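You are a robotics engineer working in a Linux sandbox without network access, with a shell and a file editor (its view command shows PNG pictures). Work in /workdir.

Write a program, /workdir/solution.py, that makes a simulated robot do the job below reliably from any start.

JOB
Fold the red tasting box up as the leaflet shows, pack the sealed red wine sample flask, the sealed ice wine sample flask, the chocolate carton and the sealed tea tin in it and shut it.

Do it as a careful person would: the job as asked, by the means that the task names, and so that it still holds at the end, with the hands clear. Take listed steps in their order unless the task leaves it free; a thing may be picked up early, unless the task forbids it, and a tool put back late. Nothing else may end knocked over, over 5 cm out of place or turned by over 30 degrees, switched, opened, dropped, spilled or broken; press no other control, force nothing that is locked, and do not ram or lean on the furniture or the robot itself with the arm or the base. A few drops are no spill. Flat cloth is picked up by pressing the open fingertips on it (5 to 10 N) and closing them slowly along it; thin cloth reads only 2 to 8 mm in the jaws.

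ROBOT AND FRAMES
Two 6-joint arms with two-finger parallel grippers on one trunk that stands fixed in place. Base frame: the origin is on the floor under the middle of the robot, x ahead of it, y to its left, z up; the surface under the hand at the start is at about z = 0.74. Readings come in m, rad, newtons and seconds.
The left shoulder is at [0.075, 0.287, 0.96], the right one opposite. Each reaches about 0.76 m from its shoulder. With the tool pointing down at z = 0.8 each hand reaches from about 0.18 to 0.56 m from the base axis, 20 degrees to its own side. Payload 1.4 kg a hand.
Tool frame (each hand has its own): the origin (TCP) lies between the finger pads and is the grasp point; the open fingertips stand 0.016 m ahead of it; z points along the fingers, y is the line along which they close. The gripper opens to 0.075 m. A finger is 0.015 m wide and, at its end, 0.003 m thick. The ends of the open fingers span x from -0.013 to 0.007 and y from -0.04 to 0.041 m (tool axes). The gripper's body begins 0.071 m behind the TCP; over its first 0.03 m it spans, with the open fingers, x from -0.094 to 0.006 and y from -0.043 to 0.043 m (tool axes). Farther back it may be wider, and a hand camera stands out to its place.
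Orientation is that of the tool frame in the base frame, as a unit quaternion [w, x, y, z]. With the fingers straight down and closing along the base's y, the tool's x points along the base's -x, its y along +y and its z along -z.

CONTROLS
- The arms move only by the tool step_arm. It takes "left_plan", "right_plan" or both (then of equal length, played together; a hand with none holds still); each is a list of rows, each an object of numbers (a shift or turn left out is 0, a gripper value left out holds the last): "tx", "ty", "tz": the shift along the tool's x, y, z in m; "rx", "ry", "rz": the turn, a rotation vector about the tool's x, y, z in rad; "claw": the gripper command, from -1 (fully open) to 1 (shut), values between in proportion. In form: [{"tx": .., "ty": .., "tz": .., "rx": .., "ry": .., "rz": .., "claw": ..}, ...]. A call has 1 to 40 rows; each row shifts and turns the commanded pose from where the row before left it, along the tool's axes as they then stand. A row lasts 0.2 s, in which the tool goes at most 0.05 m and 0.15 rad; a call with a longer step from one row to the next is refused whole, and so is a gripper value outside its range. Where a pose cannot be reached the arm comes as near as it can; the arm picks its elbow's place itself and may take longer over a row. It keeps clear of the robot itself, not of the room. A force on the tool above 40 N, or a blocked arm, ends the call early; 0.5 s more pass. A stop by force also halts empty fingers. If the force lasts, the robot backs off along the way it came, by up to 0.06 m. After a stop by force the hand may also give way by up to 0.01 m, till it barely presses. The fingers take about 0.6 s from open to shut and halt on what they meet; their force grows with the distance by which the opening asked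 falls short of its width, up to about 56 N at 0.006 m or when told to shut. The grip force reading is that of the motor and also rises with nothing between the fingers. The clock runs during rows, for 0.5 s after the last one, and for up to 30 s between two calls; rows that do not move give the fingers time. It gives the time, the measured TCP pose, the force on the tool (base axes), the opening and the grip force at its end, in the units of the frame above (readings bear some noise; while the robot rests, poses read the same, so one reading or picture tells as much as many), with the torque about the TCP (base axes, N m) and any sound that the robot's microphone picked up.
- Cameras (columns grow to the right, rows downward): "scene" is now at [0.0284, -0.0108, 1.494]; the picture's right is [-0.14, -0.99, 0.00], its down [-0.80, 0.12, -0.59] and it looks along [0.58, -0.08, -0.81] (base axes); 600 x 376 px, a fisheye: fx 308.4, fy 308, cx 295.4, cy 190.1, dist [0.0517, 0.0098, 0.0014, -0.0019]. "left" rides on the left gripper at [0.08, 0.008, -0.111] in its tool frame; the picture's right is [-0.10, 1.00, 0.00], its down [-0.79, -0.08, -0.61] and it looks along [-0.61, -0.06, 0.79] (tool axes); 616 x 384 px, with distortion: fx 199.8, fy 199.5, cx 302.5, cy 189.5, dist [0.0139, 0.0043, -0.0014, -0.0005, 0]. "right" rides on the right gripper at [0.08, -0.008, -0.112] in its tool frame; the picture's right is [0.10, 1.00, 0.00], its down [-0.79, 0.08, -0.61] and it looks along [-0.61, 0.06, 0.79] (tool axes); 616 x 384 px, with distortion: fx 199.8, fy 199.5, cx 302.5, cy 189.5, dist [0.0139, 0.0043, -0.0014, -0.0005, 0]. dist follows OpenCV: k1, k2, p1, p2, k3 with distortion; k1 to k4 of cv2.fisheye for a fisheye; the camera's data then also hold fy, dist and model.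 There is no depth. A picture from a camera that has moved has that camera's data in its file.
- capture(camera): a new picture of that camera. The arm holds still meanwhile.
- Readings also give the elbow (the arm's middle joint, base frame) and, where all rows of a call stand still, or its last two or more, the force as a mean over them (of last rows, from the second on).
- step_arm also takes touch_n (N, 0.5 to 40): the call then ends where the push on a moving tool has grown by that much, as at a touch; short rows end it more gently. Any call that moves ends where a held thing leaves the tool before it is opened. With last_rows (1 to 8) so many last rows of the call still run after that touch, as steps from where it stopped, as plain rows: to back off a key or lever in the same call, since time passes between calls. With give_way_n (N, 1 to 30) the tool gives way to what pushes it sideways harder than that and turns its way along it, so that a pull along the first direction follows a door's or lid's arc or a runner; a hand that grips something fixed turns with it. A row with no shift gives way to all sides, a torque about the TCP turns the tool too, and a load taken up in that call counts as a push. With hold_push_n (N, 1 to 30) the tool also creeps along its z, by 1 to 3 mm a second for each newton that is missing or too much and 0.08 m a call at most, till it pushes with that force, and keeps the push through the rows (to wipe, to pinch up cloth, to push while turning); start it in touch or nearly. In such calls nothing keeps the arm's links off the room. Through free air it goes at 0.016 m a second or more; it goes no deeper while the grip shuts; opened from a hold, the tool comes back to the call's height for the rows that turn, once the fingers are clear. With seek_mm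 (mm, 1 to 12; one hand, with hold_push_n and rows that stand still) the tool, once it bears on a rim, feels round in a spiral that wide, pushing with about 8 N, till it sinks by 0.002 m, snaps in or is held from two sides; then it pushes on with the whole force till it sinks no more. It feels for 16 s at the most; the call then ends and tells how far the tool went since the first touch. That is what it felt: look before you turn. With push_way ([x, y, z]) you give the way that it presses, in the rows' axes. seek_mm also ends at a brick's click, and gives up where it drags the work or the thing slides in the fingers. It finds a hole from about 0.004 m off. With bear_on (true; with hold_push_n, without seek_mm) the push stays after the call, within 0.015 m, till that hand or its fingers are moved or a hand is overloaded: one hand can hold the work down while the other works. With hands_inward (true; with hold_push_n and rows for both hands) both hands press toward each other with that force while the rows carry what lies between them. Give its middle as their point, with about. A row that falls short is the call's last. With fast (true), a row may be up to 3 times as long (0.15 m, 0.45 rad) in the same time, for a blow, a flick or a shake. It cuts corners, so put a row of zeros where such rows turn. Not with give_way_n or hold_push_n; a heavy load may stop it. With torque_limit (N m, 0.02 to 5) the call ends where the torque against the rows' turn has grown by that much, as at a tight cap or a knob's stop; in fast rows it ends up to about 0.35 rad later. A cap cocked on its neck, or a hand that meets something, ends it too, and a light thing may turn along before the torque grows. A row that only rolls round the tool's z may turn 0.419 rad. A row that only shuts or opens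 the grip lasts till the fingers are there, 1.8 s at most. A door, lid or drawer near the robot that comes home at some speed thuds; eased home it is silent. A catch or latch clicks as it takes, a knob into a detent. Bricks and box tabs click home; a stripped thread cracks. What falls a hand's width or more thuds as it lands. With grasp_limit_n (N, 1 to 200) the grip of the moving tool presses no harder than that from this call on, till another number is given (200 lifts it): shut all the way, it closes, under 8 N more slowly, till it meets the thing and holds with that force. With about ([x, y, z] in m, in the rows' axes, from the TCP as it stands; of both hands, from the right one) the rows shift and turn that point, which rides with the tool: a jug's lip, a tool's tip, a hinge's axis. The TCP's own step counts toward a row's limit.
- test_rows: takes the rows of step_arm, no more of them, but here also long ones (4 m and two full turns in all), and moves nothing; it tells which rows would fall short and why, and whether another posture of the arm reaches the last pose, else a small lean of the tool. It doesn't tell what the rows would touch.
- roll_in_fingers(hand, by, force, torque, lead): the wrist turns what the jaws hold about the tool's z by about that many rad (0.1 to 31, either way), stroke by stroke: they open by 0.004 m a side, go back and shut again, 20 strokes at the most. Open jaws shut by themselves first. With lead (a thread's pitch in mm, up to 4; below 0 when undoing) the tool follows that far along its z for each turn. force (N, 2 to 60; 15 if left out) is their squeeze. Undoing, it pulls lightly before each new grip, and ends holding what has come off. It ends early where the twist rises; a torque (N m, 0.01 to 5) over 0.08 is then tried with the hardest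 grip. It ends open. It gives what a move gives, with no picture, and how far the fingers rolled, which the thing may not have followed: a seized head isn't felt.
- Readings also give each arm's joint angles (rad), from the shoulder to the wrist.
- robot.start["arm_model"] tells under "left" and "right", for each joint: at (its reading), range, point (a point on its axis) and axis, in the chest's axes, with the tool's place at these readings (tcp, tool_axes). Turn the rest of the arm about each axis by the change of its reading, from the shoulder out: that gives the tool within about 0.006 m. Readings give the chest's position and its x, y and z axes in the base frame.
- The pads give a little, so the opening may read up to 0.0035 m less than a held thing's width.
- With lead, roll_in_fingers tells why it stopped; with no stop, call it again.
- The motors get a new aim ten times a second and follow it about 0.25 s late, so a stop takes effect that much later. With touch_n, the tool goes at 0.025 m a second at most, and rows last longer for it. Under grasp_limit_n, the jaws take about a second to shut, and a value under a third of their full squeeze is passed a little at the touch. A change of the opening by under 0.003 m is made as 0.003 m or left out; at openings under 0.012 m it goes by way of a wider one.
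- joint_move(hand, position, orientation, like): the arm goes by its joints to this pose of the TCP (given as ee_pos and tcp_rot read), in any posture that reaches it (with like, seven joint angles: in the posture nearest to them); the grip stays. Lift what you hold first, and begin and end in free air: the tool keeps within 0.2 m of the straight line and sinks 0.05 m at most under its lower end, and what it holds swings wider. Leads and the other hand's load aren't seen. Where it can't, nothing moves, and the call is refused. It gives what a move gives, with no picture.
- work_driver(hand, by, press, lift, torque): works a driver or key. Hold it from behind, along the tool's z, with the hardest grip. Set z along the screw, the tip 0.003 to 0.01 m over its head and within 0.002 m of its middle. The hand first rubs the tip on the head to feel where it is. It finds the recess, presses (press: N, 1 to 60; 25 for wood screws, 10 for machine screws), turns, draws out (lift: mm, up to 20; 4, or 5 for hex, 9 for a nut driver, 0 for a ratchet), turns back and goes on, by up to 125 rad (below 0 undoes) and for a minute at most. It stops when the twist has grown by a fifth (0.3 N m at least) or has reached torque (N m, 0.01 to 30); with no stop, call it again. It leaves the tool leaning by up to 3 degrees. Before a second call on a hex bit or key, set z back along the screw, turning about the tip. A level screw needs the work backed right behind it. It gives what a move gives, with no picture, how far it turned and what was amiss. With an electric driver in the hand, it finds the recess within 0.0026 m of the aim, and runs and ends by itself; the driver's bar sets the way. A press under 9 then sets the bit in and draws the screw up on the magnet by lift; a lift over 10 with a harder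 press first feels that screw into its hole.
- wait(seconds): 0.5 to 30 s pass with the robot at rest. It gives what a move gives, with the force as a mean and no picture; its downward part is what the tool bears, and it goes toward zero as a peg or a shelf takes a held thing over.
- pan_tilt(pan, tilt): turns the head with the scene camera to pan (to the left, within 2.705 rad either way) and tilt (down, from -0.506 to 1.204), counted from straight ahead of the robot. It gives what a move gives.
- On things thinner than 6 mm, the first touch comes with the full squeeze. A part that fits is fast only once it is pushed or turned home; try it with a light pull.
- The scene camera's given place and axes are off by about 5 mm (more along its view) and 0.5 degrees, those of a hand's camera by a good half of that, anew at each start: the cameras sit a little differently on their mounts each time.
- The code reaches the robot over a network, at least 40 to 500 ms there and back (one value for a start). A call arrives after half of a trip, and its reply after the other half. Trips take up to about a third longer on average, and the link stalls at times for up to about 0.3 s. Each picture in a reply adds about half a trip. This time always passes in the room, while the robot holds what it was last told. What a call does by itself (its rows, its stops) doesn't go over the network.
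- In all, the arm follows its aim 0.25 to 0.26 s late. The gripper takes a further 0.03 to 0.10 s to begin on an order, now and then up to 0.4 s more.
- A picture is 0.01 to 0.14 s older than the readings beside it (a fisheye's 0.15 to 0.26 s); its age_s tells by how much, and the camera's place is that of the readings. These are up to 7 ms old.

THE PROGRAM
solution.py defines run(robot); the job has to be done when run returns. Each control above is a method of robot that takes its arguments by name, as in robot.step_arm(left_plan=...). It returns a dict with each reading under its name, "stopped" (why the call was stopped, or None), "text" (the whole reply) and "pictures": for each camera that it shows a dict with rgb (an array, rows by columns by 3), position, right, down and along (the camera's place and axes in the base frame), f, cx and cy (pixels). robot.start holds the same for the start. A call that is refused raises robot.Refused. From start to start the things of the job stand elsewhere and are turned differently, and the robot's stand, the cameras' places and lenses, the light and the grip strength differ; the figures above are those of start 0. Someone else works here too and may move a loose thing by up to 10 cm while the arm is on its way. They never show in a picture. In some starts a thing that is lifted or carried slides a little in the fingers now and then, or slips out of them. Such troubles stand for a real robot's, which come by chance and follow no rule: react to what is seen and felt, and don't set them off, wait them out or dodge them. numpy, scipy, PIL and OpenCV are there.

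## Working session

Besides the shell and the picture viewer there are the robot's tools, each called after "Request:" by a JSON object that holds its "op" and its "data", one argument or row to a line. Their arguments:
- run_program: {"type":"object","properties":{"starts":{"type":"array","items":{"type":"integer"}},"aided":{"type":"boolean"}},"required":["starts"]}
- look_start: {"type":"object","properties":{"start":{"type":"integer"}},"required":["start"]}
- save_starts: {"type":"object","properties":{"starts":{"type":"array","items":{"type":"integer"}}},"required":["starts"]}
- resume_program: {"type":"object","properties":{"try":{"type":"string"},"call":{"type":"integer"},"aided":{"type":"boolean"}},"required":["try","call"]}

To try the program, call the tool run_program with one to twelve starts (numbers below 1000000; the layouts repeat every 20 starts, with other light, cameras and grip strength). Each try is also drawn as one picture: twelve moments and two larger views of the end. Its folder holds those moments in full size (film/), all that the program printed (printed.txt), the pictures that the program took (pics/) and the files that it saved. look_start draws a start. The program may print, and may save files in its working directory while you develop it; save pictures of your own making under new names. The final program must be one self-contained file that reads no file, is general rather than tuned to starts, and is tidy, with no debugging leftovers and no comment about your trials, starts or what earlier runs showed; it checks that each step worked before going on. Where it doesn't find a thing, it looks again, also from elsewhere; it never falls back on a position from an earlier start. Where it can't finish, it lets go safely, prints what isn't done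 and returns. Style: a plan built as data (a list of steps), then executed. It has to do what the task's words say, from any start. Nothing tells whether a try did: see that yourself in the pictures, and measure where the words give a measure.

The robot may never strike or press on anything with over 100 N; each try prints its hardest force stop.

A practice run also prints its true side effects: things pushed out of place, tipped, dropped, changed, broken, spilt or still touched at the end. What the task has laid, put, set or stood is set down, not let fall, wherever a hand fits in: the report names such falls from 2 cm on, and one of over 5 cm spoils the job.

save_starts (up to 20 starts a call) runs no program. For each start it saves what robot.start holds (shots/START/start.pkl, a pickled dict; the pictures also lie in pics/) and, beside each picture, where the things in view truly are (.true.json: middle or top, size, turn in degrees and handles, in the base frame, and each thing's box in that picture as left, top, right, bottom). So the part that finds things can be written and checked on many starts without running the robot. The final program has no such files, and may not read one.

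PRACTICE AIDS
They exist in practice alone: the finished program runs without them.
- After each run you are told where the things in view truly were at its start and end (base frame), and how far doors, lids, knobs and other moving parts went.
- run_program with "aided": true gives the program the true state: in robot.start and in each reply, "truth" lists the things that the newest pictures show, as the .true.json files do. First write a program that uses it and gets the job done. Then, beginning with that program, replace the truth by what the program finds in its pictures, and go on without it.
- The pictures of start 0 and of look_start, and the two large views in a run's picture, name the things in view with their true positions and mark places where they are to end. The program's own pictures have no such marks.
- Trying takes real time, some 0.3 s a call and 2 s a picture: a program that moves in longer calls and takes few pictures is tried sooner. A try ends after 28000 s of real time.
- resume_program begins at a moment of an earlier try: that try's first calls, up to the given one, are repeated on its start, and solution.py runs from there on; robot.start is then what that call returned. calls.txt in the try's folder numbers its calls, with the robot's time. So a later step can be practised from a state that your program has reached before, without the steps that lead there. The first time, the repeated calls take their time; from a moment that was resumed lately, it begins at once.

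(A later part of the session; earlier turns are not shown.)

Request:
{"op": "run_program", "data": {
  "starts": [40,41,42,43,44,49,50,51,52,53,54,57],
  "aided": true
}}

```text
start 40: the program ran to its end; ended at 441 s after 250 calls; force stops 0; side effects: none; picture: runs/050_start40/film.png
truly, at the start (base frame, m): red tasting box middle [0.298, -0.033, 0.741], turned -76.0 degrees; sealed red wine sample flask middle [0.347, 0.212, 0.75], turned -92.0 degrees; red tasting box inside top [0.299, -0.033, 0.742], turned -76.0 degrees; sealed ice wine sample flask middle [0.459, 0.225, 0.75], turned -176.0 degrees; chocolate carton middle [0.3, -0.279, 0.75], turned -158.0 degrees; sealed tea tin middle [0.535, -0.22, 0.751], turned 14.0 degrees; red tasting box right side middle [0.329, -0.162, 0.741], turned to 0.0 degrees (shut 90.0, open 0.0); red tasting box right back ear middle [0.416, -0.14, 0.741], turned to 0.0 degrees (shut 90.0, open 0.0); red tasting box right front ear middle [0.24, -0.183, 0.741], turned to -0.0 degrees (shut 90.0, open 0.0); red tasting box right lid wing middle [0.502, -0.11, 0.741], turned to 0.0 degrees (shut 90.0, open 0.0); red tasting box back wall middle [0.386, -0.012, 0.741], turned to -0.0 degrees (shut 90.0, open 0.0); red tasting box front wall middle [0.209, -0.055, 0.741], turned to -0.0 degrees (shut 90.0, open 0.0); red tasting box lid middle [0.47, 0.008, 0.741], turned to -0.0 degrees (shut 90.0, open 0.0); red tasting box lid flap middle [0.551, 0.028, 0.741], turned to -0.0 degrees (shut 90.0, open 0.0); red tasting box left side middle [0.267, 0.095, 0.741], turned to 0.0 degrees (shut 90.0, open 0.0); red tasting box left back ear middle [0.354, 0.116, 0.741], turned to 0.0 degrees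 (shut 90.0, open 0.0)
truly, at the end (base frame, m): red tasting box middle [0.339, -0.062, 0.741], turned -89.0 degrees; sealed red wine sample flask middle [0.347, 0.212, 0.75], turned -92.0 degrees; red tasting box inside top [0.34, -0.061, 0.742], turned -89.0 degrees; sealed ice wine sample flask middle [0.459, 0.225, 0.75], turned -176.0 degrees; chocolate carton middle [0.349, -0.325, 0.75], turned -158.0 degrees; sealed tea tin middle [0.445, -0.292, 0.751], turned 44.0 degrees; red tasting box left side middle [0.336, 0.047, 0.767], turned to 83.9 degrees (shut 90.0, open 0.0); red tasting box right side middle [0.341, -0.171, 0.767], turned to 83.2 degrees (shut 90.0, open 0.0); red tasting box right front ear middle [0.276, -0.143, 0.77], turned to 85.7 degrees (shut 90.0, open 0.0); red tasting box left front ear middle [0.272, 0.017, 0.77], turned to 84.6 degrees (shut 90.0, open 0.0); red tasting box left back ear middle [0.4, 0.021, 0.77], turned to 87.7 degrees (shut 90.0, open 0.0); red tasting box right back ear middle [0.406, -0.142, 0.77], turned to 83.7 degrees (shut 90.0, open 0.0); red tasting box front wall middle [0.248, -0.064, 0.741], turned to 0.4 degrees (shut 90.0, open 0.0); red tasting box wall top middle [0.22, -0.064, 0.741], turned to -0.0 degrees (shut 90.0, open 0.0); red tasting box inner wall middle [0.192, -0.065, 0.742], turned to -0.0 degrees (shut 90.0, open 0.0); red tasting box left lid wing middle [0.517, 0.065, 0.741], turned to 0.3 degrees (shut 90.0, open 0.0)
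truly, parts that move: red tasting box right side turns from 90 (shut) to 0 (open) degrees: 0 at the start, 0 to 140.7 on the way, 83.2 at the end; red tasting box right back ear turns from 90 (shut) to 0 (open) degrees: 0 at the start, -6.2 to 143.6 on the way, 83.7 at the end; red tasting box right front ear turns from 90 (shut) to 0 (open) degrees: -0 at the start, -6.2 to 146.8 on the way, 85.7 at the end; red tasting box right lid wing turns from 90 (shut) to 0 (open) degrees: 0 at the start, 0 to 0.4 on the way, 0.4 at the end; red tasting box back wall turns from 90 (shut) to 0 (open) degrees: -0 at the start, -1.5 to 0.1 on the way, 0 at the end; red tasting box front wall turns from 90 (shut) to 0 (open) degrees: -0 at the start, -0 to 0.7 on the way, 0.4 at the end; red tasting box lid turns from 90 (shut) to 0 (open) degrees: -0 at the start, -0 to 1.2 on the way, 0 at the end; red tasting box lid flap turns from 90 (shut) to 0 (open) degrees: -0 at the start, -0 to -0 on the way, 0 at the end

start 41: the program ran to its end; ended at 881 s after 400 calls; force stops 0; side effects: none; picture: runs/050_start41/film.png
truly, at the start (base frame, m): red tasting box middle [0.452, -0.095, 0.741], turned -100.0 degrees; sealed red wine sample flask middle [0.329, 0.117, 0.75], turned -95.0 degrees; red tasting box inside top [0.453, -0.095, 0.742], turned -100.0 degrees; sealed ice wine sample flask middle [0.548, 0.11, 0.75], turned 118.0 degrees; chocolate carton middle [0.534, -0.315, 0.75], turned -83.0 degrees; sealed tea tin middle [0.347, -0.439, 0.751], turned -121.0 degrees; red tasting box left front ear middle [0.386, 0.051, 0.741], turned to -0.0 degrees (shut 90.0, open 0.0); red tasting box inner wall middle [0.307, -0.068, 0.741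], turned to -0.0 degrees (shut 90.0, open 0.0); red tasting box wall top middle [0.335, -0.073, 0.741], turned to -0.0 degrees (shut 90.0, open 0.0); red tasting box front wall middle [0.363, -0.078, 0.741], turned to -0.0 degrees (shut 90.0, open 0.0); red tasting box left side middle [0.476, 0.035, 0.741], turned to 0.0 degrees (shut 90.0, open 0.0); red tasting box right front ear middle [0.338, -0.208, 0.741], turned to -0.0 degrees (shut 90.0, open 0.0); red tasting box left back ear middle [0.564, 0.018, 0.741], turned to 0.0 degrees (shut 90.0, open 0.0); red tasting box back wall middle [0.541, -0.111, 0.741], turned to -0.0 degrees (shut 90.0, open 0.0); red tasting box right side middle [0.428, -0.225, 0.741], turned to 0.0 degrees (shut 90.0, open 0.0); red tasting box right back ear middle [0.516, -0.241, 0.741], turned to 0.0 degrees (shut 90.0, open 0.0)
truly, at the end (base frame, m): red tasting box middle [0.323, -0.006, 0.741], turned -91.0 degrees; red tasting box left lid wing middle [0.327, 0.096, 0.773], turned to 89.8 degrees (shut 90.0, open 0.0); red tasting box left side middle [0.325, 0.1, 0.767], turned to 89.4 degrees (shut 90.0, open 0.0); red tasting box right lid wing middle [0.323, -0.109, 0.773], turned to 89.2 degrees (shut 90.0, open 0.0); red tasting box right side middle [0.32, -0.113, 0.767], turned to 89.4 degrees (shut 90.0, open 0.0); red tasting box left front ear middle [0.262, 0.072, 0.767], turned to 89.6 degrees (shut 90.0, open 0.0); red tasting box right front ear middle [0.258, -0.082, 0.767], turned to 89.6 degrees (shut 90.0, open 0.0); red tasting box lid middle [0.328, -0.007, 0.792], turned to 92.9 degrees (shut 90.0, open 0.0); red tasting box wall top middle [0.26, -0.005, 0.793], turned to 91.0 degrees (shut 90.0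, open 0.0); red tasting box lid flap middle [0.266, -0.005, 0.77], turned to 87.0 degrees (shut 90.0, open 0.0); red tasting box front wall middle [0.258, -0.005, 0.767], turned to 89.5 degrees (shut 90.0, open 0.0); red tasting box back wall middle [0.388, -0.008, 0.767], turned to 87.7 degrees (shut 90.0, open 0.0)
truly, parts that move: red tasting box left front ear turns from 90 (shut) to 0 (open) degrees: -0 at the start, -2.4 to 146.4 on the way, 89.6 at the end; red tasting box inner wall turns from 90 (shut) to 0 (open) degrees: -0 at the start, -0 to 103.4 on the way, 88.3 at the end; red tasting box wall top turns from 90 (shut) to 0 (open) degrees: -0 at the start, -0 to 102.4 on the way, 91 at the end; red tasting box front wall turns from 90 (shut) to 0 (open) degrees: -0 at the start, -0 to 90.5 on the way, 89.5 at the end; red tasting box left side turns from 90 (shut) to 0 (open) degrees: 0 at the start, 0 to 138.6 on the way, 89.4 at the end; red tasting box right front ear turns from 90 (shut) to 0 (open) degrees: -0 at the start, -4.7 to 148.1 on the way, 89.6 at the end; red tasting box left back ear turns from 90 (shut) to 0 (open) degrees: 0 at the start, -2.4 to 146.3 on the way, 89.5 at the end; red tasting box back wall turns from 90 (shut) to 0 (open) degrees: -0 at the start, -1.8 to 90.5 on the way, 87.7 at the end

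start 42: the program ran to its end; ended at 939 s after 432 calls; force stops 0; side effects: none; picture: runs/050_start42/film.png
truly, at the start (base frame, m): red tasting box middle [0.442, -0.083, 0.741], turned -101.0 degrees; sealed red wine sample flask middle [0.314, 0.188, 0.75], turned -87.0 degrees; red tasting box inside top [0.443, -0.084, 0.742], turned -101.0 degrees; sealed ice wine sample flask middle [0.504, 0.173, 0.75], turned -106.0 degrees; chocolate carton middle [0.282, -0.258, 0.75], turned -32.0 degrees; sealed tea tin middle [0.434, -0.36, 0.751], turned 26.0 degrees; red tasting box right front ear middle [0.327, -0.195, 0.741], turned to -0.0 degrees (shut 90.0, open 0.0); red tasting box right side middle [0.417, -0.213, 0.741], turned to 0.0 degrees (shut 90.0, open 0.0); red tasting box left front ear middle [0.377, 0.063, 0.741], turned to -0.0 degrees (shut 90.0, open 0.0); red tasting box front wall middle [0.353, -0.066, 0.741], turned to -0.0 degrees (shut 90.0, open 0.0); red tasting box wall top middle [0.325, -0.061, 0.741], turned to -0.0 degrees (shut 90.0, open 0.0); red tasting box inner wall middle [0.298, -0.055, 0.741], turned to -0.0 degrees (shut 90.0, open 0.0); red tasting box right back ear middle [0.505, -0.23, 0.741], turned to 0.0 degrees (shut 90.0, open 0.0); red tasting box left side middle [0.467, 0.046, 0.741], turned to 0.0 degrees (shut 90.0, open 0.0); red tasting box back wall middle [0.531, -0.101, 0.741], turned to -0.0 degrees (shut 90.0, open 0.0); red tasting box right lid wing middle [0.596, -0.238, 0.741], turned to 0.0 degrees (shut 90.0, open 0.0)
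truly, at the end (base frame, m): red tasting box left side middle [0.327, 0.105, 0.767], turned to 89.4 degrees (shut 90.0, open 0.0); red tasting box left lid wing middle [0.329, 0.101, 0.77], turned to 90.4 degrees (shut 90.0, open 0.0); red tasting box right side middle [0.325, -0.108, 0.767], turned to 89.4 degrees (shut 90.0, open 0.0); red tasting box right lid wing middle [0.327, -0.104, 0.77], turned to 89.5 degrees (shut 90.0, open 0.0); red tasting box left front ear middle [0.265, 0.076, 0.767], turned to 89.6 degrees (shut 90.0, open 0.0); red tasting box right front ear middle [0.263, -0.078, 0.767], turned to 89.6 degrees (shut 90.0, open 0.0); red tasting box lid middle [0.33, -0.001, 0.79], turned to 92.7 degrees (shut 90.0, open 0.0); red tasting box wall top middle [0.264, -0.001, 0.793], turned to 92.2 degrees (shut 90.0, open 0.0); red tasting box inner wall middle [0.267, -0.001, 0.767], turned to 87.0 degrees (shut 90.0, open 0.0); red tasting box lid flap middle [0.269, -0.001, 0.765], turned to 87.5 degrees (shut 90.0, open 0.0); red tasting box front wall middle [0.262, -0.001, 0.767], turned to 89.5 degrees (shut 90.0, open 0.0); red tasting box back wall middle [0.391, -0.002, 0.767], turned to 90.0 degrees (shut 90.0, open 0.0)
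truly, parts that move: red tasting box right front ear turns from 90 (shut) to 0 (open) degrees: -0 at the start, -2.7 to 147.8 on the way, 89.6 at the end; red tasting box right side turns from 90 (shut) to 0 (open) degrees: 0 at the start, 0 to 138.7 on the way, 89.4 at the end; red tasting box left front ear turns from 90 (shut) to 0 (open) degrees: -0 at the start, -3.7 to 148.1 on the way, 89.6 at the end; red tasting box front wall turns from 90 (shut) to 0 (open) degrees: -0 at the start, -0 to 90.5 on the way, 89.5 at the end; red tasting box wall top turns from 90 (shut) to 0 (open) degrees: -0 at the start, -0 to 102.8 on the way, 92.2 at the end; red tasting box inner wall turns from 90 (shut) to 0 (open) degrees: -0 at the start, -0 to 105.3 on the way, 87 at the end; red tasting box right back ear turns from 90 (shut) to 0 (open) degrees: 0 at the start, -2.6 to 149.2 on the way, 89.6 at the end; red tasting box left side turns from 90 (shut) to 0 (open) degrees: 0 at the start, 0 to 139.4 on the way, 89.4 at the end

start 43: the program ran to its end; ended at 908 s after 405 calls; force stops 0; side effects: none; picture: runs/050_start43/film.png
truly, at the start (base frame, m): red tasting box middle [0.403, -0.071, 0.741], turned -90.0 degrees; sealed red wine sample flask middle [0.303, 0.128, 0.75], turned -93.0 degrees; red tasting box inside top [0.404, -0.071, 0.742], turned -90.0 degrees; sealed ice wine sample flask middle [0.475, 0.111, 0.75], turned -92.0 degrees; chocolate carton middle [0.332, -0.296, 0.75], turned -80.0 degrees; sealed tea tin middle [0.489, -0.336, 0.751], turned 147.0 degrees; red tasting box right front ear middle [0.312, -0.203, 0.741], turned to -0.0 degrees (shut 90.0, open 0.0); red tasting box left front ear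 middle [0.311, 0.06, 0.741], turned to -0.0 degrees (shut 90.0, open 0.0); red tasting box right side middle [0.403, -0.203, 0.741], turned to 0.0 degrees (shut 90.0, open 0.0); red tasting box inner wall middle [0.256, -0.072, 0.741], turned to -0.0 degrees (shut 90.0, open 0.0); red tasting box wall top middle [0.284, -0.072, 0.741], turned to -0.0 degrees (shut 90.0, open 0.0); red tasting box front wall middle [0.312, -0.071, 0.741], turned to -0.0 degrees (shut 90.0, open 0.0); red tasting box left side middle [0.403, 0.061, 0.741], turned to 0.0 degrees (shut 90.0, open 0.0); red tasting box right back ear middle [0.493, -0.203, 0.741], turned to 0.0 degrees (shut 90.0, open 0.0); red tasting box back wall middle [0.494, -0.071, 0.741], turned to -0.0 degrees (shut 90.0, open 0.0); red tasting box left back ear middle [0.492, 0.061, 0.741], turned to 0.0 degrees (shut 90.0, open 0.0)
truly, at the end (base frame, m): red tasting box left side middle [0.332, 0.1, 0.767], turned to 89.4 degrees (shut 90.0, open 0.0); red tasting box left lid wing middle [0.333, 0.096, 0.771], turned to 90.4 degrees (shut 90.0, open 0.0); red tasting box right side middle [0.335, -0.113, 0.767], turned to 89.4 degrees (shut 90.0, open 0.0); red tasting box right lid wing middle [0.336, -0.109, 0.771], turned to 90.5 degrees (shut 90.0, open 0.0); red tasting box right front ear middle [0.272, -0.084, 0.767], turned to 89.6 degrees (shut 90.0, open 0.0); red tasting box left front ear middle [0.27, 0.07, 0.767], turned to 89.6 degrees (shut 90.0, open 0.0); red tasting box lid middle [0.337, -0.006, 0.791], turned to 92.3 degrees (shut 90.0, open 0.0); red tasting box wall top middle [0.271, -0.007, 0.793], turned to 91.4 degrees (shut 90.0, open 0.0); red tasting box lid flap middle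 [0.276, -0.007, 0.766], turned to 87.9 degrees (shut 90.0, open 0.0); red tasting box front wall middle [0.268, -0.007, 0.767], turned to 89.5 degrees (shut 90.0, open 0.0); red tasting box back wall middle [0.398, -0.005, 0.767], turned to 90.0 degrees (shut 90.0, open 0.0)
truly, parts that move: red tasting box right front ear turns from 90 (shut) to 0 (open) degrees: -0 at the start, -3.6 to 148 on the way, 89.6 at the end; red tasting box left front ear turns from 90 (shut) to 0 (open) degrees: -0 at the start, -5 to 146.5 on the way, 89.6 at the end; red tasting box right side turns from 90 (shut) to 0 (open) degrees: 0 at the start, 0 to 139.3 on the way, 89.4 at the end; red tasting box inner wall turns from 90 (shut) to 0 (open) degrees: -0 at the start, -0 to 103.1 on the way, 87.8 at the end; red tasting box wall top turns from 90 (shut) to 0 (open) degrees: -0 at the start, -0 to 102.7 on the way, 91.4 at the end; red tasting box front wall turns from 90 (shut) to 0 (open) degrees: -0 at the start, -0 to 90.5 on the way, 89.5 at the end; red tasting box left side turns from 90 (shut) to 0 (open) degrees: 0 at the start, 0 to 140.1 on the way, 89.4 at the end; red tasting box right back ear turns from 90 (shut) to 0 (open) degrees: 0 at the start, -3.6 to 140.3 on the way, 89.6 at the end

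start 44: the program ran to its end; ended at 791 s after 383 calls; force stops 0; side effects: none; picture: runs/050_start44/film.png
truly, at the start (base frame, m): red tasting box middle [0.413, 0.011, 0.741], turned -126.0 degrees; sealed red wine sample flask middle [0.3, 0.221, 0.75], turned -103.0 degrees; red tasting box inside top [0.413, 0.01, 0.742], turned -126.0 degrees; sealed ice wine sample flask middle [0.526, 0.22, 0.75], turned 100.0 degrees; chocolate carton middle [0.332, -0.235, 0.75], turned 172.0 degrees; sealed tea tin middle [0.466, -0.278, 0.751], turned 133.0 degrees; red tasting box left front ear middle [0.416, 0.171, 0.741], turned to -0.0 degrees (shut 90.0, open 0.0); red tasting box right back ear middle [0.408, -0.148, 0.741], turned to 0.0 degrees (shut 90.0, open 0.0); red tasting box wall top middle [0.316, 0.081, 0.741], turned to -0.0 degrees (shut 90.0, open 0.0); red tasting box inner wall middle [0.294, 0.098, 0.741], turned to -0.0 degrees (shut 90.0, open 0.0); red tasting box right side middle [0.335, -0.096, 0.741], turned to 0.0 degrees (shut 90.0, open 0.0); red tasting box front wall middle [0.339, 0.065, 0.741], turned to -0.0 degrees (shut 90.0, open 0.0); red tasting box left side middle [0.49, 0.118, 0.741], turned to 0.0 degrees (shut 90.0, open 0.0); red tasting box right lid wing middle [0.487, -0.194, 0.741], turned to 0.0 degrees (shut 90.0, open 0.0); red tasting box right front ear middle [0.261, -0.041, 0.741], turned to -0.0 degrees (shut 90.0, open 0.0); red tasting box back wall middle [0.486, -0.042, 0.741], turned to -0.0 degrees (shut 90.0, open 0.0)
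truly, at the end (base frame, m): red tasting box middle [0.346, 0.003, 0.741], turned -93.0 degrees; sealed red wine sample flask middle [0.351, 0.07, 0.752], turned -90.0 degrees; red tasting box right lid wing middle [0.344, -0.1, 0.774], turned to 90.3 degrees (shut 90.0, open 0.0); red tasting box left lid wing middle [0.353, 0.106, 0.774], turned to 88.0 degrees (shut 90.0, open 0.0); red tasting box right side middle [0.342, -0.104, 0.767], turned to 89.3 degrees (shut 90.0, open 0.0); red tasting box left side middle [0.351, 0.109, 0.767], turned to 89.3 degrees (shut 90.0, open 0.0); red tasting box left front ear middle [0.287, 0.082, 0.767], turned to 89.6 degrees (shut 90.0, open 0.0); red tasting box right front ear middle [0.281, -0.072, 0.767], turned to 89.6 degrees (shut 90.0, open 0.0); red tasting box wall top middle [0.284, 0.005, 0.793], turned to 90.8 degrees (shut 90.0, open 0.0); red tasting box lid middle [0.352, 0.002, 0.794], turned to 91.5 degrees (shut 90.0, open 0.0); red tasting box lid flap middle [0.29, 0.005, 0.773], turned to 88.2 degrees (shut 90.0, open 0.0); red tasting box front wall middle [0.282, 0.005, 0.767], turned to 89.5 degrees (shut 90.0, open 0.0); red tasting box back wall middle [0.412, 0.0, 0.767], turned to 87.6 degrees (shut 90.0, open 0.0)
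truly, parts that move: red tasting box left front ear turns from 90 (shut) to 0 (open) degrees: -0 at the start, -3.8 to 148.7 on the way, 89.6 at the end; red tasting box right back ear turns from 90 (shut) to 0 (open) degrees: 0 at the start, -4.9 to 146.5 on the way, 89.5 at the end; red tasting box wall top turns from 90 (shut) to 0 (open) degrees: -0 at the start, -0 to 102.6 on the way, 90.8 at the end; red tasting box inner wall turns from 90 (shut) to 0 (open) degrees: -0 at the start, -0 to 106.7 on the way, 88.4 at the end; red tasting box right side turns from 90 (shut) to 0 (open) degrees: 0 at the start, 0 to 140 on the way, 89.3 at the end; red tasting box front wall turns from 90 (shut) to 0 (open) degrees: -0 at the start, -0 to 90.5 on the way, 89.5 at the end; red tasting box left side turns from 90 (shut) to 0 (open) degrees: 0 at the start, 0 to 139.5 on the way, 89.3 at the end; red tasting box right lid wing turns from 90 (shut) to 0 (open) degrees: 0 at the start, 0 to 151 on the way, 90.3 at the end

start 49: the program ran to its end; ended at 426 s after 195 calls; force stops 0; side effects: tasting box front is still touched; tasting box inner is still touched; picture: runs/050_start49/film.png
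truly, at the start (base frame, m): red tasting box middle [0.367, -0.014, 0.741], turned -103.0 degrees; sealed red wine sample flask middle [0.255, 0.173, 0.751], turned 97.0 degrees; red tasting box inside top [0.368, -0.015, 0.742], turned -103.0 degrees; sealed ice wine sample flask middle [0.482, 0.157, 0.75], turned -87.0 degrees; chocolate carton middle [0.426, -0.29, 0.75], turned -12.0 degrees; sealed tea tin middle [0.237, -0.344, 0.751], turned -166.0 degrees; red tasting box right side middle [0.338, -0.143, 0.741], turned to -0.0 degrees (shut 90.0, open 0.0); red tasting box right back ear middle [0.425, -0.163, 0.741], turned to 0.0 degrees (shut 90.0, open 0.0); red tasting box right front ear middle [0.249, -0.122, 0.741], turned to 0.0 degrees (shut 90.0, open 0.0); red tasting box wall top middle [0.251, 0.012, 0.741], turned to 0.0 degrees (shut 90.0, open 0.0); red tasting box front wall middle [0.279, 0.006, 0.741], turned to 0.0 degrees (shut 90.0, open 0.0); red tasting box inner wall middle [0.224, 0.018, 0.741], turned to 0.0 degrees (shut 90.0, open 0.0); red tasting box right lid wing middle [0.516, -0.174, 0.741], turned to 0.0 degrees (shut 90.0, open 0.0); red tasting box left front ear middle [0.307, 0.135, 0.741], turned to -0.0 degrees (shut 90.0, open 0.0); red tasting box back wall middle [0.456, -0.035, 0.741], turned to -0.0 degrees (shut 90.0, open 0.0); red tasting box left side middle [0.397, 0.114, 0.741], turned to -0.0 degrees (shut 90.0, open 0.0)
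truly, at the end (base frame, m): red tasting box middle [0.381, -0.046, 0.741], turned -91.0 degrees; sealed red wine sample flask middle [0.248, 0.164, 0.75], turned 80.0 degrees; red tasting box inside top [0.382, -0.046, 0.742], turned -91.0 degrees; sealed ice wine sample flask middle [0.482, 0.157, 0.75], turned -87.0 degrees; chocolate carton middle [0.426, -0.29, 0.75], turned -12.0 degrees; sealed tea tin middle [0.237, -0.344, 0.751], turned -166.0 degrees; red tasting box left front ear middle [0.319, 0.032, 0.767], turned to 89.6 degrees (shut 90.0, open 0.0); red tasting box right front ear middle [0.317, -0.121, 0.767], turned to 89.6 degrees (shut 90.0, open 0.0); red tasting box front wall middle [0.316, -0.045, 0.768], turned to 89.6 degrees (shut 90.0, open 0.0); red tasting box inner wall middle [0.32, -0.045, 0.768], turned to 98.9 degrees (shut 90.0, open 0.0); red tasting box wall top middle [0.318, -0.045, 0.794], turned to 81.5 degrees (shut 90.0, open 0.0); red tasting box right side middle [0.379, -0.152, 0.768], turned to 90.1 degrees (shut 90.0, open 0.0); red tasting box left back ear middle [0.446, 0.032, 0.767], turned to 86.0 degrees (shut 90.0, open 0.0); red tasting box right back ear middle [0.444, -0.125, 0.767], turned to 85.5 degrees (shut 90.0, open 0.0); red tasting box back wall middle [0.471, -0.047, 0.741], turned to 0.0 degrees (shut 90.0, open 0.0); red tasting box lid middle [0.558, -0.049, 0.741], turned to -0.0 degrees (shut 90.0, open 0.0)
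truly, parts that move: red tasting box right side turns from 90 (shut) to 0 (open) degrees: -0 at the start, -0 to 138.6 on the way, 90.1 at the end; red tasting box right back ear turns from 90 (shut) to 0 (open) degrees: 0 at the start, -2.5 to 146.3 on the way, 85.5 at the end; red tasting box right front ear turns from 90 (shut) to 0 (open) degrees: 0 at the start, -2.5 to 146.3 on the way, 89.6 at the end; red tasting box wall top turns from 90 (shut) to 0 (open) degrees: 0 at the start, 0 to 101 on the way, 81.5 at the end; red tasting box front wall turns from 90 (shut) to 0 (open) degrees: 0 at the start, 0 to 90.2 on the way, 89.6 at the end; red tasting box inner wall turns from 90 (shut) to 0 (open) degrees: 0 at the start, 0 to 103.7 on the way, 98.9 at the end; red tasting box right lid wing turns from 90 (shut) to 0 (open) degrees: 0 at the start, 0 to 0.2 on the way, 0.2 at the end; red tasting box left front ear turns from 90 (shut) to 0 (open) degrees: -0 at the start, -6.1 to 148.5 on the way, 89.6 at the end

start 50: the program ran to its end; ended at 944 s after 420 calls; force stops 0; side effects: none; picture: runs/050_start50/film.png
truly, at the start (base frame, m): red tasting box middle [0.427, -0.125, 0.741], turned -69.0 degrees; sealed red wine sample flask middle [0.336, 0.11, 0.75], turned -90.0 degrees; red tasting box inside top [0.428, -0.125, 0.742], turned -69.0 degrees; sealed ice wine sample flask middle [0.533, 0.137, 0.75], turned 83.0 degrees; chocolate carton middle [0.404, -0.379, 0.75], turned -10.0 degrees; sealed tea tin middle [0.522, -0.326, 0.751], turned 153.0 degrees; red tasting box left front ear middle [0.294, -0.036, 0.741], turned to -0.0 degrees (shut 90.0, open 0.0); red tasting box left side middle [0.379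, -0.002, 0.741], turned to 0.0 degrees (shut 90.0, open 0.0); red tasting box left back ear middle [0.463, 0.03, 0.741], turned to 0.0 degrees (shut 90.0, open 0.0); red tasting box front wall middle [0.343, -0.158, 0.741], turned to -0.0 degrees (shut 90.0, open 0.0); red tasting box wall top middle [0.316, -0.169, 0.741], turned to -0.0 degrees (shut 90.0, open 0.0); red tasting box inner wall middle [0.29, -0.179, 0.741], turned to -0.0 degrees (shut 90.0, open 0.0); red tasting box right front ear middle [0.39, -0.281, 0.741], turned to -0.0 degrees (shut 90.0, open 0.0); red tasting box left lid wing middle [0.551, 0.055, 0.741], turned to 0.0 degrees (shut 90.0, open 0.0); red tasting box back wall middle [0.512, -0.092, 0.741], turned to -0.0 degrees (shut 90.0, open 0.0); red tasting box lid middle [0.593, -0.06, 0.741], turned to -0.0 degrees (shut 90.0, open 0.0)
truly, at the end (base frame, m): red tasting box middle [0.324, -0.005, 0.741], turned -85.0 degrees; red tasting box left lid wing middle [0.317, 0.097, 0.774], turned to 89.1 degrees (shut 90.0, open 0.0); red tasting box left side middle [0.315, 0.101, 0.767], turned to 89.3 degrees (shut 90.0, open 0.0); red tasting box right lid wing middle [0.334, -0.107, 0.774], turned to 90.8 degrees (shut 90.0, open 0.0); red tasting box right side middle [0.332, -0.111, 0.767], turned to 89.3 degrees (shut 90.0, open 0.0); red tasting box left front ear middle [0.255, 0.066, 0.767], turned to 89.6 degrees (shut 90.0, open 0.0); red tasting box lid middle [0.329, -0.005, 0.794], turned to 91.4 degrees (shut 90.0, open 0.0); red tasting box wall top middle [0.261, -0.011, 0.793], turned to 82.8 degrees (shut 90.0, open 0.0); red tasting box lid flap middle [0.268, -0.01, 0.773], turned to 88.4 degrees (shut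 90.0, open 0.0); red tasting box inner wall middle [0.264, -0.01, 0.768], turned to 96.3 degrees (shut 90.0, open 0.0); red tasting box front wall middle [0.259, -0.011, 0.767], turned to 89.5 degrees (shut 90.0, open 0.0); red tasting box back wall middle [0.389, 0.0, 0.767], turned to 87.6 degrees (shut 90.0, open 0.0)
truly, parts that move: red tasting box left front ear turns from 90 (shut) to 0 (open) degrees: -0 at the start, -2.7 to 146.7 on the way, 89.6 at the end; red tasting box left side turns from 90 (shut) to 0 (open) degrees: 0 at the start, 0 to 138.8 on the way, 89.3 at the end; red tasting box left back ear turns from 90 (shut) to 0 (open) degrees: 0 at the start, -2.7 to 149.4 on the way, 89.5 at the end; red tasting box front wall turns from 90 (shut) to 0 (open) degrees: -0 at the start, -0 to 90.5 on the way, 89.5 at the end; red tasting box wall top turns from 90 (shut) to 0 (open) degrees: -0 at the start, -0 to 102.9 on the way, 82.8 at the end; red tasting box inner wall turns from 90 (shut) to 0 (open) degrees: -0 at the start, -0 to 103 on the way, 96.3 at the end; red tasting box right front ear turns from 90 (shut) to 0 (open) degrees: -0 at the start, -4.2 to 146.8 on the way, 89.6 at the end; red tasting box left lid wing turns from 90 (shut) to 0 (open) degrees: 0 at the start, 0 to 149.1 on the way, 89.1 at the end

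start 51: the program ran to its end; ended at 677 s after 384 calls; force stops 0; side effects: none; picture: runs/050_start51/film.png
truly, at the start (base frame, m): red tasting box middle [0.402, 0.048, 0.741], turned -89.0 degrees; sealed red wine sample flask middle [0.308, 0.283, 0.75], turned -85.0 degrees; red tasting box inside top [0.404, 0.048, 0.742], turned -89.0 degrees; sealed ice wine sample flask middle [0.555, 0.259, 0.75], turned -101.0 degrees; chocolate carton middle [0.324, -0.217, 0.75], turned 43.0 degrees; sealed tea tin middle [0.478, -0.19, 0.751], turned 95.0 degrees; red tasting box right front ear middle [0.312, -0.085, 0.741], turned to -0.0 degrees (shut 90.0, open 0.0); red tasting box right side middle [0.404, -0.085, 0.741], turned to 0.0 degrees (shut 90.0, open 0.0); red tasting box front wall middle [0.312, 0.047, 0.741], turned to -0.0 degrees (shut 90.0, open 0.0); red tasting box wall top middle [0.283, 0.046, 0.741], turned to -0.0 degrees (shut 90.0, open 0.0); red tasting box inner wall middle [0.255, 0.046, 0.741], turned to -0.0 degrees (shut 90.0, open 0.0); red tasting box right back ear middle [0.494, -0.083, 0.741], turned to 0.0 degrees (shut 90.0, open 0.0); red tasting box left front ear middle [0.31, 0.178, 0.741], turned to -0.0 degrees (shut 90.0, open 0.0); red tasting box back wall middle [0.493, 0.048, 0.741], turned to -0.0 degrees (shut 90.0, open 0.0); red tasting box left side middle [0.401, 0.18, 0.741], turned to 0.0 degrees (shut 90.0, open 0.0); red tasting box right lid wing middle [0.585, -0.073, 0.741], turned to 0.0 degrees (shut 90.0, open 0.0)
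truly, at the end (base frame, m): red tasting box middle [0.346, 0.011, 0.741], turned -91.0 degrees; sealed red wine sample flask middle [0.346, 0.076, 0.752], turned -90.0 degrees; red tasting box inside top [0.347, 0.011, 0.742], turned -91.0 degrees; sealed ice wine sample flask middle [0.36, 0.019, 0.752], turned -91.0 degrees; chocolate carton middle [0.356, -0.259, 0.75], turned 43.0 degrees; sealed tea tin middle [0.436, -0.238, 0.751], turned 96.0 degrees; red tasting box left side middle [0.347, 0.116, 0.767], turned to 91.5 degrees (shut 90.0, open 0.0); red tasting box right side middle [0.344, -0.095, 0.767], turned to 91.5 degrees (shut 90.0, open 0.0); red tasting box left lid wing middle [0.507, 0.131, 0.808], turned to 0.1 degrees (shut 90.0, open 0.0); red tasting box right lid wing middle [0.504, -0.114, 0.808], turned to 0.7 degrees (shut 90.0, open 0.0); red tasting box left back ear middle [0.41, 0.087, 0.766], turned to 88.6 degrees (shut 90.0, open 0.0); red tasting box right back ear middle [0.408, -0.068, 0.766], turned to 88.6 degrees (shut 90.0, open 0.0)
truly, parts that move: red tasting box right front ear turns from 90 (shut) to 0 (open) degrees: -0 at the start, -3.9 to 146.5 on the way, 89.6 at the end; red tasting box right side turns from 90 (shut) to 0 (open) degrees: 0 at the start, 0 to 139.5 on the way, 91.5 at the end; red tasting box front wall turns from 90 (shut) to 0 (open) degrees: -0 at the start, -0 to 90.5 on the way, 89.5 at the end; red tasting box wall top turns from 90 (shut) to 0 (open) degrees: -0 at the start, -0 to 102.7 on the way, 95.2 at the end; red tasting box inner wall turns from 90 (shut) to 0 (open) degrees: -0 at the start, -0 to 102.4 on the way, 84 at the end; red tasting box right back ear turns from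 90 (shut) to 0 (open) degrees: 0 at the start, -3.9 to 150 on the way, 88.6 at the end; red tasting box left front ear turns from 90 (shut) to 0 (open) degrees: -0 at the start, -5.6 to 145.9 on the way, 89.6 at the end; red tasting box back wall turns from 90 (shut) to 0 (open) degrees: -0 at the start, -1.7 to 85 on the way, 35.3 at the end

start 52: the program ran to its end; ended at 928 s after 384 calls; force stops 0; side effects: none; picture: runs/050_start52/film.png
truly, at the start (base frame, m): red tasting box middle [0.338, -0.012, 0.741], turned -82.0 degrees; sealed red wine sample flask middle [0.321, 0.216, 0.75], turned -82.0 degrees; red tasting box inside top [0.339, -0.012, 0.742], turned -82.0 degrees; sealed ice wine sample flask middle [0.493, 0.22, 0.75], turned -78.0 degrees; chocolate carton middle [0.377, -0.298, 0.75], turned -161.0 degrees; sealed tea tin middle [0.555, -0.214, 0.751], turned 147.0 degrees; red tasting box left side middle [0.32, 0.119, 0.741], turned to 0.0 degrees (shut 90.0, open 0.0); red tasting box left front ear middle [0.23, 0.106, 0.741], turned to -0.0 degrees (shut 90.0, open 0.0); red tasting box left back ear middle [0.41, 0.131, 0.741], turned to 0.0 degrees (shut 90.0, open 0.0); red tasting box front wall middle [0.248, -0.024, 0.741], turned to -0.0 degrees (shut 90.0, open 0.0); red tasting box back wall middle [0.428, 0.0, 0.741], turned to -0.0 degrees (shut 90.0, open 0.0); red tasting box wall top middle [0.22, -0.028, 0.741], turned to -0.0 degrees (shut 90.0, open 0.0); red tasting box left lid wing middle [0.501, 0.133, 0.741], turned to 0.0 degrees (shut 90.0, open 0.0); red tasting box inner wall middle [0.193, -0.032, 0.741], turned to -0.0 degrees (shut 90.0, open 0.0); red tasting box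 lid middle [0.514, 0.012, 0.741], turned to -0.0 degrees (shut 90.0, open 0.0); red tasting box right side middle [0.356, -0.143, 0.741], turned to 0.0 degrees (shut 90.0, open 0.0)
truly, at the end (base frame, m): red tasting box right lid wing middle [0.328, -0.101, 0.772], turned to 89.9 degrees (shut 90.0, open 0.0); red tasting box right side middle [0.326, -0.104, 0.767], turned to 89.6 degrees (shut 90.0, open 0.0); red tasting box left lid wing middle [0.332, 0.104, 0.772], turned to 90.9 degrees (shut 90.0, open 0.0); red tasting box left side middle [0.33, 0.108, 0.767], turned to 89.6 degrees (shut 90.0, open 0.0); red tasting box left front ear middle [0.267, 0.08, 0.767], turned to 89.6 degrees (shut 90.0, open 0.0); red tasting box right front ear middle [0.264, -0.074, 0.767], turned to 89.6 degrees (shut 90.0, open 0.0); red tasting box lid middle [0.333, 0.002, 0.792], turned to 93.6 degrees (shut 90.0, open 0.0); red tasting box wall top middle [0.265, 0.003, 0.793], turned to 94.8 degrees (shut 90.0, open 0.0); red tasting box lid flap middle [0.272, 0.003, 0.768], turned to 86.3 degrees (shut 90.0, open 0.0); red tasting box inner wall middle [0.268, 0.003, 0.767], turned to 84.4 degrees (shut 90.0, open 0.0); red tasting box front wall middle [0.263, 0.003, 0.767], turned to 89.5 degrees (shut 90.0, open 0.0); red tasting box back wall middle [0.393, 0.0, 0.767], turned to 87.8 degrees (shut 90.0, open 0.0)
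truly, parts that move: red tasting box left side turns from 90 (shut) to 0 (open) degrees: 0 at the start, 0 to 140.9 on the way, 89.6 at the end; red tasting box left front ear turns from 90 (shut) to 0 (open) degrees: -0 at the start, -6.6 to 146.4 on the way, 89.6 at the end; red tasting box left back ear turns from 90 (shut) to 0 (open) degrees: 0 at the start, -6.5 to 146.9 on the way, 89.5 at the end; red tasting box front wall turns from 90 (shut) to 0 (open) degrees: -0 at the start, -0 to 89.7 on the way, 89.5 at the end; red tasting box back wall turns from 90 (shut) to 0 (open) degrees: -0 at the start, -1.7 to 90.5 on the way, 87.8 at the end; red tasting box wall top turns from 90 (shut) to 0 (open) degrees: -0 at the start, -0 to 100.1 on the way, 94.8 at the end; red tasting box left lid wing turns from 90 (shut) to 0 (open) degrees: 0 at the start, 0 to 152 on the way, 90.9 at the end; red tasting box inner wall turns from 90 (shut) to 0 (open) degrees: -0 at the start, -0 to 104.4 on the way, 84.4 at the end

start 53: the program ran to its end; ended at 927 s after 399 calls; force stops 0; side effects: none; picture: runs/050_start53/film.png
truly, at the start (base frame, m): red tasting box middle [0.441, -0.067, 0.741], turned -57.0 degrees; sealed red wine sample flask middle [0.291, 0.151, 0.75], turned -84.0 degrees; red tasting box inside top [0.442, -0.066, 0.742], turned -57.0 degrees; sealed ice wine sample flask middle [0.463, 0.182, 0.75], turned -120.0 degrees; chocolate carton middle [0.388, -0.386, 0.75], turned -143.0 degrees; sealed tea tin middle [0.483, -0.329, 0.751], turned 63.0 degrees; red tasting box left front ear middle [0.293, -0.005, 0.741], turned to -0.0 degrees (shut 90.0, open 0.0); red tasting box left side middle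 [0.37, 0.044, 0.741], turned to 0.0 degrees (shut 90.0, open 0.0); red tasting box left back ear middle [0.446, 0.093, 0.741], turned to 0.0 degrees (shut 90.0, open 0.0); red tasting box front wall middle [0.365, -0.116, 0.741], turned to -0.0 degrees (shut 90.0, open 0.0); red tasting box wall top middle [0.341, -0.131, 0.741], turned to -0.0 degrees (shut 90.0, open 0.0); red tasting box inner wall middle [0.318, -0.146, 0.741], turned to -0.0 degrees (shut 90.0, open 0.0); red tasting box right front ear middle [0.436, -0.227, 0.741], turned to -0.0 degrees (shut 90.0, open 0.0); red tasting box back wall middle [0.518, -0.018, 0.741], turned to -0.0 degrees (shut 90.0, open 0.0); red tasting box left lid wing middle [0.528, 0.134, 0.741], turned to 0.0 degrees (shut 90.0, open 0.0); red tasting box right side middle [0.513, -0.178, 0.741], turned to 0.0 degrees (shut 90.0, open 0.0)
truly, at the end (base frame, m): red tasting box left side middle [0.327, 0.105, 0.767], turned to 89.4 degrees (shut 90.0, open 0.0); red tasting box left lid wing middle [0.329, 0.101, 0.77], turned to 90.0 degrees (shut 90.0, open 0.0); red tasting box right side middle [0.327, -0.107, 0.767], turned to 89.4 degrees (shut 90.0, open 0.0); red tasting box right lid wing middle [0.328, -0.104, 0.77], turned to 89.9 degrees (shut 90.0, open 0.0); red tasting box left front ear middle [0.265, 0.076, 0.767], turned to 89.6 degrees (shut 90.0, open 0.0); red tasting box right front ear middle [0.264, -0.078, 0.767], turned to 89.6 degrees (shut 90.0, open 0.0); red tasting box lid middle [0.331, -0.001, 0.79], turned to 92.9 degrees (shut 90.0, open 0.0); red tasting box wall top middle [0.264, -0.001, 0.793], turned to 92.2 degrees (shut 90.0, open 0.0); red tasting box inner wall middle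 [0.267, -0.001, 0.767], turned to 87.0 degrees (shut 90.0, open 0.0); red tasting box lid flap middle [0.27, -0.001, 0.765], turned to 87.3 degrees (shut 90.0, open 0.0); red tasting box front wall middle [0.262, -0.001, 0.767], turned to 89.5 degrees (shut 90.0, open 0.0); red tasting box back wall middle [0.392, -0.001, 0.767], turned to 90.0 degrees (shut 90.0, open 0.0)
truly, parts that move: red tasting box left front ear turns from 90 (shut) to 0 (open) degrees: -0 at the start, -4.7 to 146.5 on the way, 89.6 at the end; red tasting box left side turns from 90 (shut) to 0 (open) degrees: 0 at the start, 0 to 139.9 on the way, 89.4 at the end; red tasting box left back ear turns from 90 (shut) to 0 (open) degrees: 0 at the start, -4.6 to 149.6 on the way, 89.6 at the end; red tasting box front wall turns from 90 (shut) to 0 (open) degrees: -0 at the start, -0 to 90 on the way, 89.5 at the end; red tasting box wall top turns from 90 (shut) to 0 (open) degrees: -0 at the start, -0 to 100.5 on the way, 92.2 at the end; red tasting box inner wall turns from 90 (shut) to 0 (open) degrees: -0 at the start, -0 to 106.6 on the way, 87 at the end; red tasting box right front ear turns from 90 (shut) to 0 (open) degrees: -0 at the start, -9.4 to 148.6 on the way, 89.6 at the end; red tasting box back wall turns from 90 (shut) to 0 (open) degrees: -0 at the start, -1.7 to 90.5 on the way, 90 at the end

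start 54: the program ran to its end; ended at 528 s after 281 calls; force stops 1, the hardest at 41 N; side effects: none; picture: runs/050_start54/film.png
truly, at the start (base frame, m): red tasting box middle [0.43, 0.129, 0.741], turned -115.0 degrees; sealed red wine sample flask middle [0.359, 0.327, 0.751], turned 158.0 degrees; red tasting box inside top [0.431, 0.129, 0.742], turned -115.0 degrees; sealed ice wine sample flask middle [0.491, 0.336, 0.75], turned -90.0 degrees; chocolate carton middle [0.321, -0.166, 0.75], turned 57.0 degrees; sealed tea tin middle [0.443, -0.15, 0.751], turned -154.0 degrees; red tasting box left front ear middle [0.404, 0.287, 0.741], turned to 0.0 degrees (shut 90.0, open 0.0); red tasting box wall top middle [0.322, 0.18, 0.741], turned to 0.0 degrees (shut 90.0, open 0.0); red tasting box right front ear middle [0.291, 0.049, 0.741], turned to -0.0 degrees (shut 90.0, open 0.0); red tasting box inner wall middle [0.297, 0.192, 0.741], turned to 0.0 degrees (shut 90.0, open 0.0); red tasting box front wall middle [0.348, 0.168, 0.741], turned to -0.0 degrees (shut 90.0, open 0.0); red tasting box right side middle [0.373, 0.01, 0.741], turned to -0.0 degrees (shut 90.0, open 0.0); red tasting box left side middle [0.487, 0.248, 0.741], turned to 0.0 degrees (shut 90.0, open 0.0); red tasting box right back ear middle [0.454, -0.029, 0.741], turned to 0.0 degrees (shut 90.0, open 0.0); red tasting box left back ear middle [0.568, 0.209, 0.741], turned to 0.0 degrees (shut 90.0, open 0.0); red tasting box back wall middle [0.512, 0.09, 0.741], turned to 0.0 degrees (shut 90.0, open 0.0)
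truly, at the end (base frame, m): red tasting box middle [0.388, -0.004, 0.741], turned -86.0 degrees; sealed red wine sample flask middle [0.357, 0.329, 0.75], turned 156.0 degrees; red tasting box inside top [0.389, -0.004, 0.742], turned -86.0 degrees; sealed ice wine sample flask middle [0.491, 0.336, 0.75], turned -90.0 degrees; chocolate carton middle [0.35, -0.258, 0.75], turned 57.0 degrees; sealed tea tin middle [0.468, -0.241, 0.751], turned -153.0 degrees; red tasting box left side middle [0.38, 0.102, 0.767], turned to 89.2 degrees (shut 90.0, open 0.0); red tasting box right side middle [0.396, -0.109, 0.767], turned to 91.4 degrees (shut 90.0, open 0.0); red tasting box left front ear middle [0.32, 0.068, 0.767], turned to 89.6 degrees (shut 90.0, open 0.0); red tasting box left back ear middle [0.446, 0.079, 0.767], turned to 87.3 degrees (shut 90.0, open 0.0); red tasting box right back ear middle [0.457, -0.077, 0.766], turned to 87.4 degrees (shut 90.0, open 0.0); red tasting box wall top middle [0.326, -0.009, 0.793], turned to 87.6 degrees (shut 90.0, open 0.0); red tasting box front wall middle [0.323, -0.009, 0.767], turned to 89.5 degrees (shut 90.0, open 0.0); red tasting box left lid wing middle [0.56, 0.131, 0.741], turned to 0.1 degrees (shut 90.0, open 0.0); red tasting box back wall middle [0.478, 0.003, 0.741], turned to 0.0 degrees (shut 90.0, open 0.0); red tasting box right lid wing middle [0.578, -0.112, 0.741], turned to 0.3 degrees (shut 90.0, open 0.0)
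truly, parts that move: red tasting box left front ear turns from 90 (shut) to 0 (open) degrees: 0 at the start, -8.2 to 148.3 on the way, 89.6 at the end; red tasting box wall top turns from 90 (shut) to 0 (open) degrees: 0 at the start, 0 to 103.1 on the way, 87.6 at the end; red tasting box right front ear turns from 90 (shut) to 0 (open) degrees: -0 at the start, -2.5 to 146.3 on the way, 89.6 at the end; red tasting box inner wall turns from 90 (shut) to 0 (open) degrees: 0 at the start, 0 to 103.8 on the way, 91.6 at the end; red tasting box front wall turns from 90 (shut) to 0 (open) degrees: -0 at the start, -0 to 90.5 on the way, 89.5 at the end; red tasting box right side turns from 90 (shut) to 0 (open) degrees: -0 at the start, -0 to 138.6 on the way, 91.4 at the end; red tasting box left side turns from 90 (shut) to 0 (open) degrees: 0 at the start, 0 to 141.7 on the way, 89.2 at the end; red tasting box right back ear turns from 90 (shut) to 0 (open) degrees: 0 at the start, -2.5 to 150.1 on the way, 87.4 at the end

start 57: the program ran to its end; ended at 586 s after 325 calls; force stops 0; side effects: none; picture: runs/050_start57/film.png
truly, at the start (base frame, m): red tasting box middle [0.275, 0.065, 0.741], turned -84.0 degrees; sealed red wine sample flask middle [0.259, 0.289, 0.75], turned -95.0 degrees; red tasting box inside top [0.277, 0.065, 0.742], turned -84.0 degrees; sealed ice wine sample flask middle [0.458, 0.313, 0.75], turned -57.0 degrees; chocolate carton middle [0.422, -0.259, 0.75], turned 121.0 degrees; sealed tea tin middle [0.232, -0.154, 0.751], turned -158.0 degrees; red tasting box right side middle [0.29, -0.066, 0.741], turned to 0.0 degrees (shut 90.0, open 0.0); red tasting box left back ear middle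 [0.351, 0.206, 0.741], turned to 0.0 degrees (shut 90.0, open 0.0); red tasting box right front ear middle [0.199, -0.076, 0.741], turned to -0.0 degrees (shut 90.0, open 0.0); red tasting box left side middle [0.261, 0.196, 0.741], turned to 0.0 degrees (shut 90.0, open 0.0); red tasting box right back ear middle [0.379, -0.056, 0.741], turned to 0.0 degrees (shut 90.0, open 0.0); red tasting box left lid wing middle [0.442, 0.206, 0.741], turned to 0.0 degrees (shut 90.0, open 0.0); red tasting box front wall middle [0.185, 0.055, 0.741], turned to -0.0 degrees (shut 90.0, open 0.0); red tasting box wall top middle [0.157, 0.052, 0.741], turned to -0.0 degrees (shut 90.0, open 0.0); red tasting box back wall middle [0.366, 0.075, 0.741], turned to -0.0 degrees (shut 90.0, open 0.0); red tasting box left front ear middle [0.17, 0.186, 0.741], turned to -0.0 degrees (shut 90.0, open 0.0)
truly, at the end (base frame, m): red tasting box middle [0.348, -0.005, 0.741], turned -89.0 degrees; sealed red wine sample flask middle [0.262, 0.279, 0.75], turned -93.0 degrees; red tasting box inside top [0.349, -0.005, 0.742], turned -89.0 degrees; sealed ice wine sample flask middle [0.401, 0.284, 0.75], turned -57.0 degrees; chocolate carton middle [0.422, -0.259, 0.75], turned 121.0 degrees; sealed tea tin middle [0.301, -0.242, 0.751], turned 142.0 degrees; red tasting box left side middle [0.346, 0.101, 0.767], turned to 91.5 degrees (shut 90.0, open 0.0); red tasting box right side middle [0.35, -0.11, 0.767], turned to 91.5 degrees (shut 90.0, open 0.0); red tasting box left lid wing middle [0.505, 0.121, 0.808], turned to 0.1 degrees (shut 90.0, open 0.0); red tasting box right lid wing middle [0.51, -0.123, 0.809], turned to 0.8 degrees (shut 90.0, open 0.0); red tasting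 box left back ear middle [0.409, 0.074, 0.766], turned to 88.6 degrees (shut 90.0, open 0.0); red tasting box right back ear middle [0.412, -0.081, 0.766], turned to 88.6 degrees (shut 90.0, open 0.0)
truly, parts that move: red tasting box right side turns from 90 (shut) to 0 (open) degrees: 0 at the start, 0 to 139.4 on the way, 91.5 at the end; red tasting box left back ear turns from 90 (shut) to 0 (open) degrees: 0 at the start, -6.1 to 149.7 on the way, 88.6 at the end; red tasting box right front ear turns from 90 (shut) to 0 (open) degrees: -0 at the start, -3.7 to 148.8 on the way, 89.6 at the end; red tasting box left side turns from 90 (shut) to 0 (open) degrees: 0 at the start, 0 to 140.7 on the way, 91.5 at the end; red tasting box right back ear turns from 90 (shut) to 0 (open) degrees: 0 at the start, -3.7 to 146.6 on the way, 88.6 at the end; red tasting box left lid wing turns from 90 (shut) to 0 (open) degrees: 0 at the start, 0 to 0.1 on the way, 0.1 at the end; red tasting box front wall turns from 90 (shut) to 0 (open) degrees: -0 at the start, -0 to 90 on the way, 89.5 at the end; red tasting box wall top turns from 90 (shut) to 0 (open) degrees: -0 at the start, -0 to 99.6 on the way, 92.8 at the end
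```

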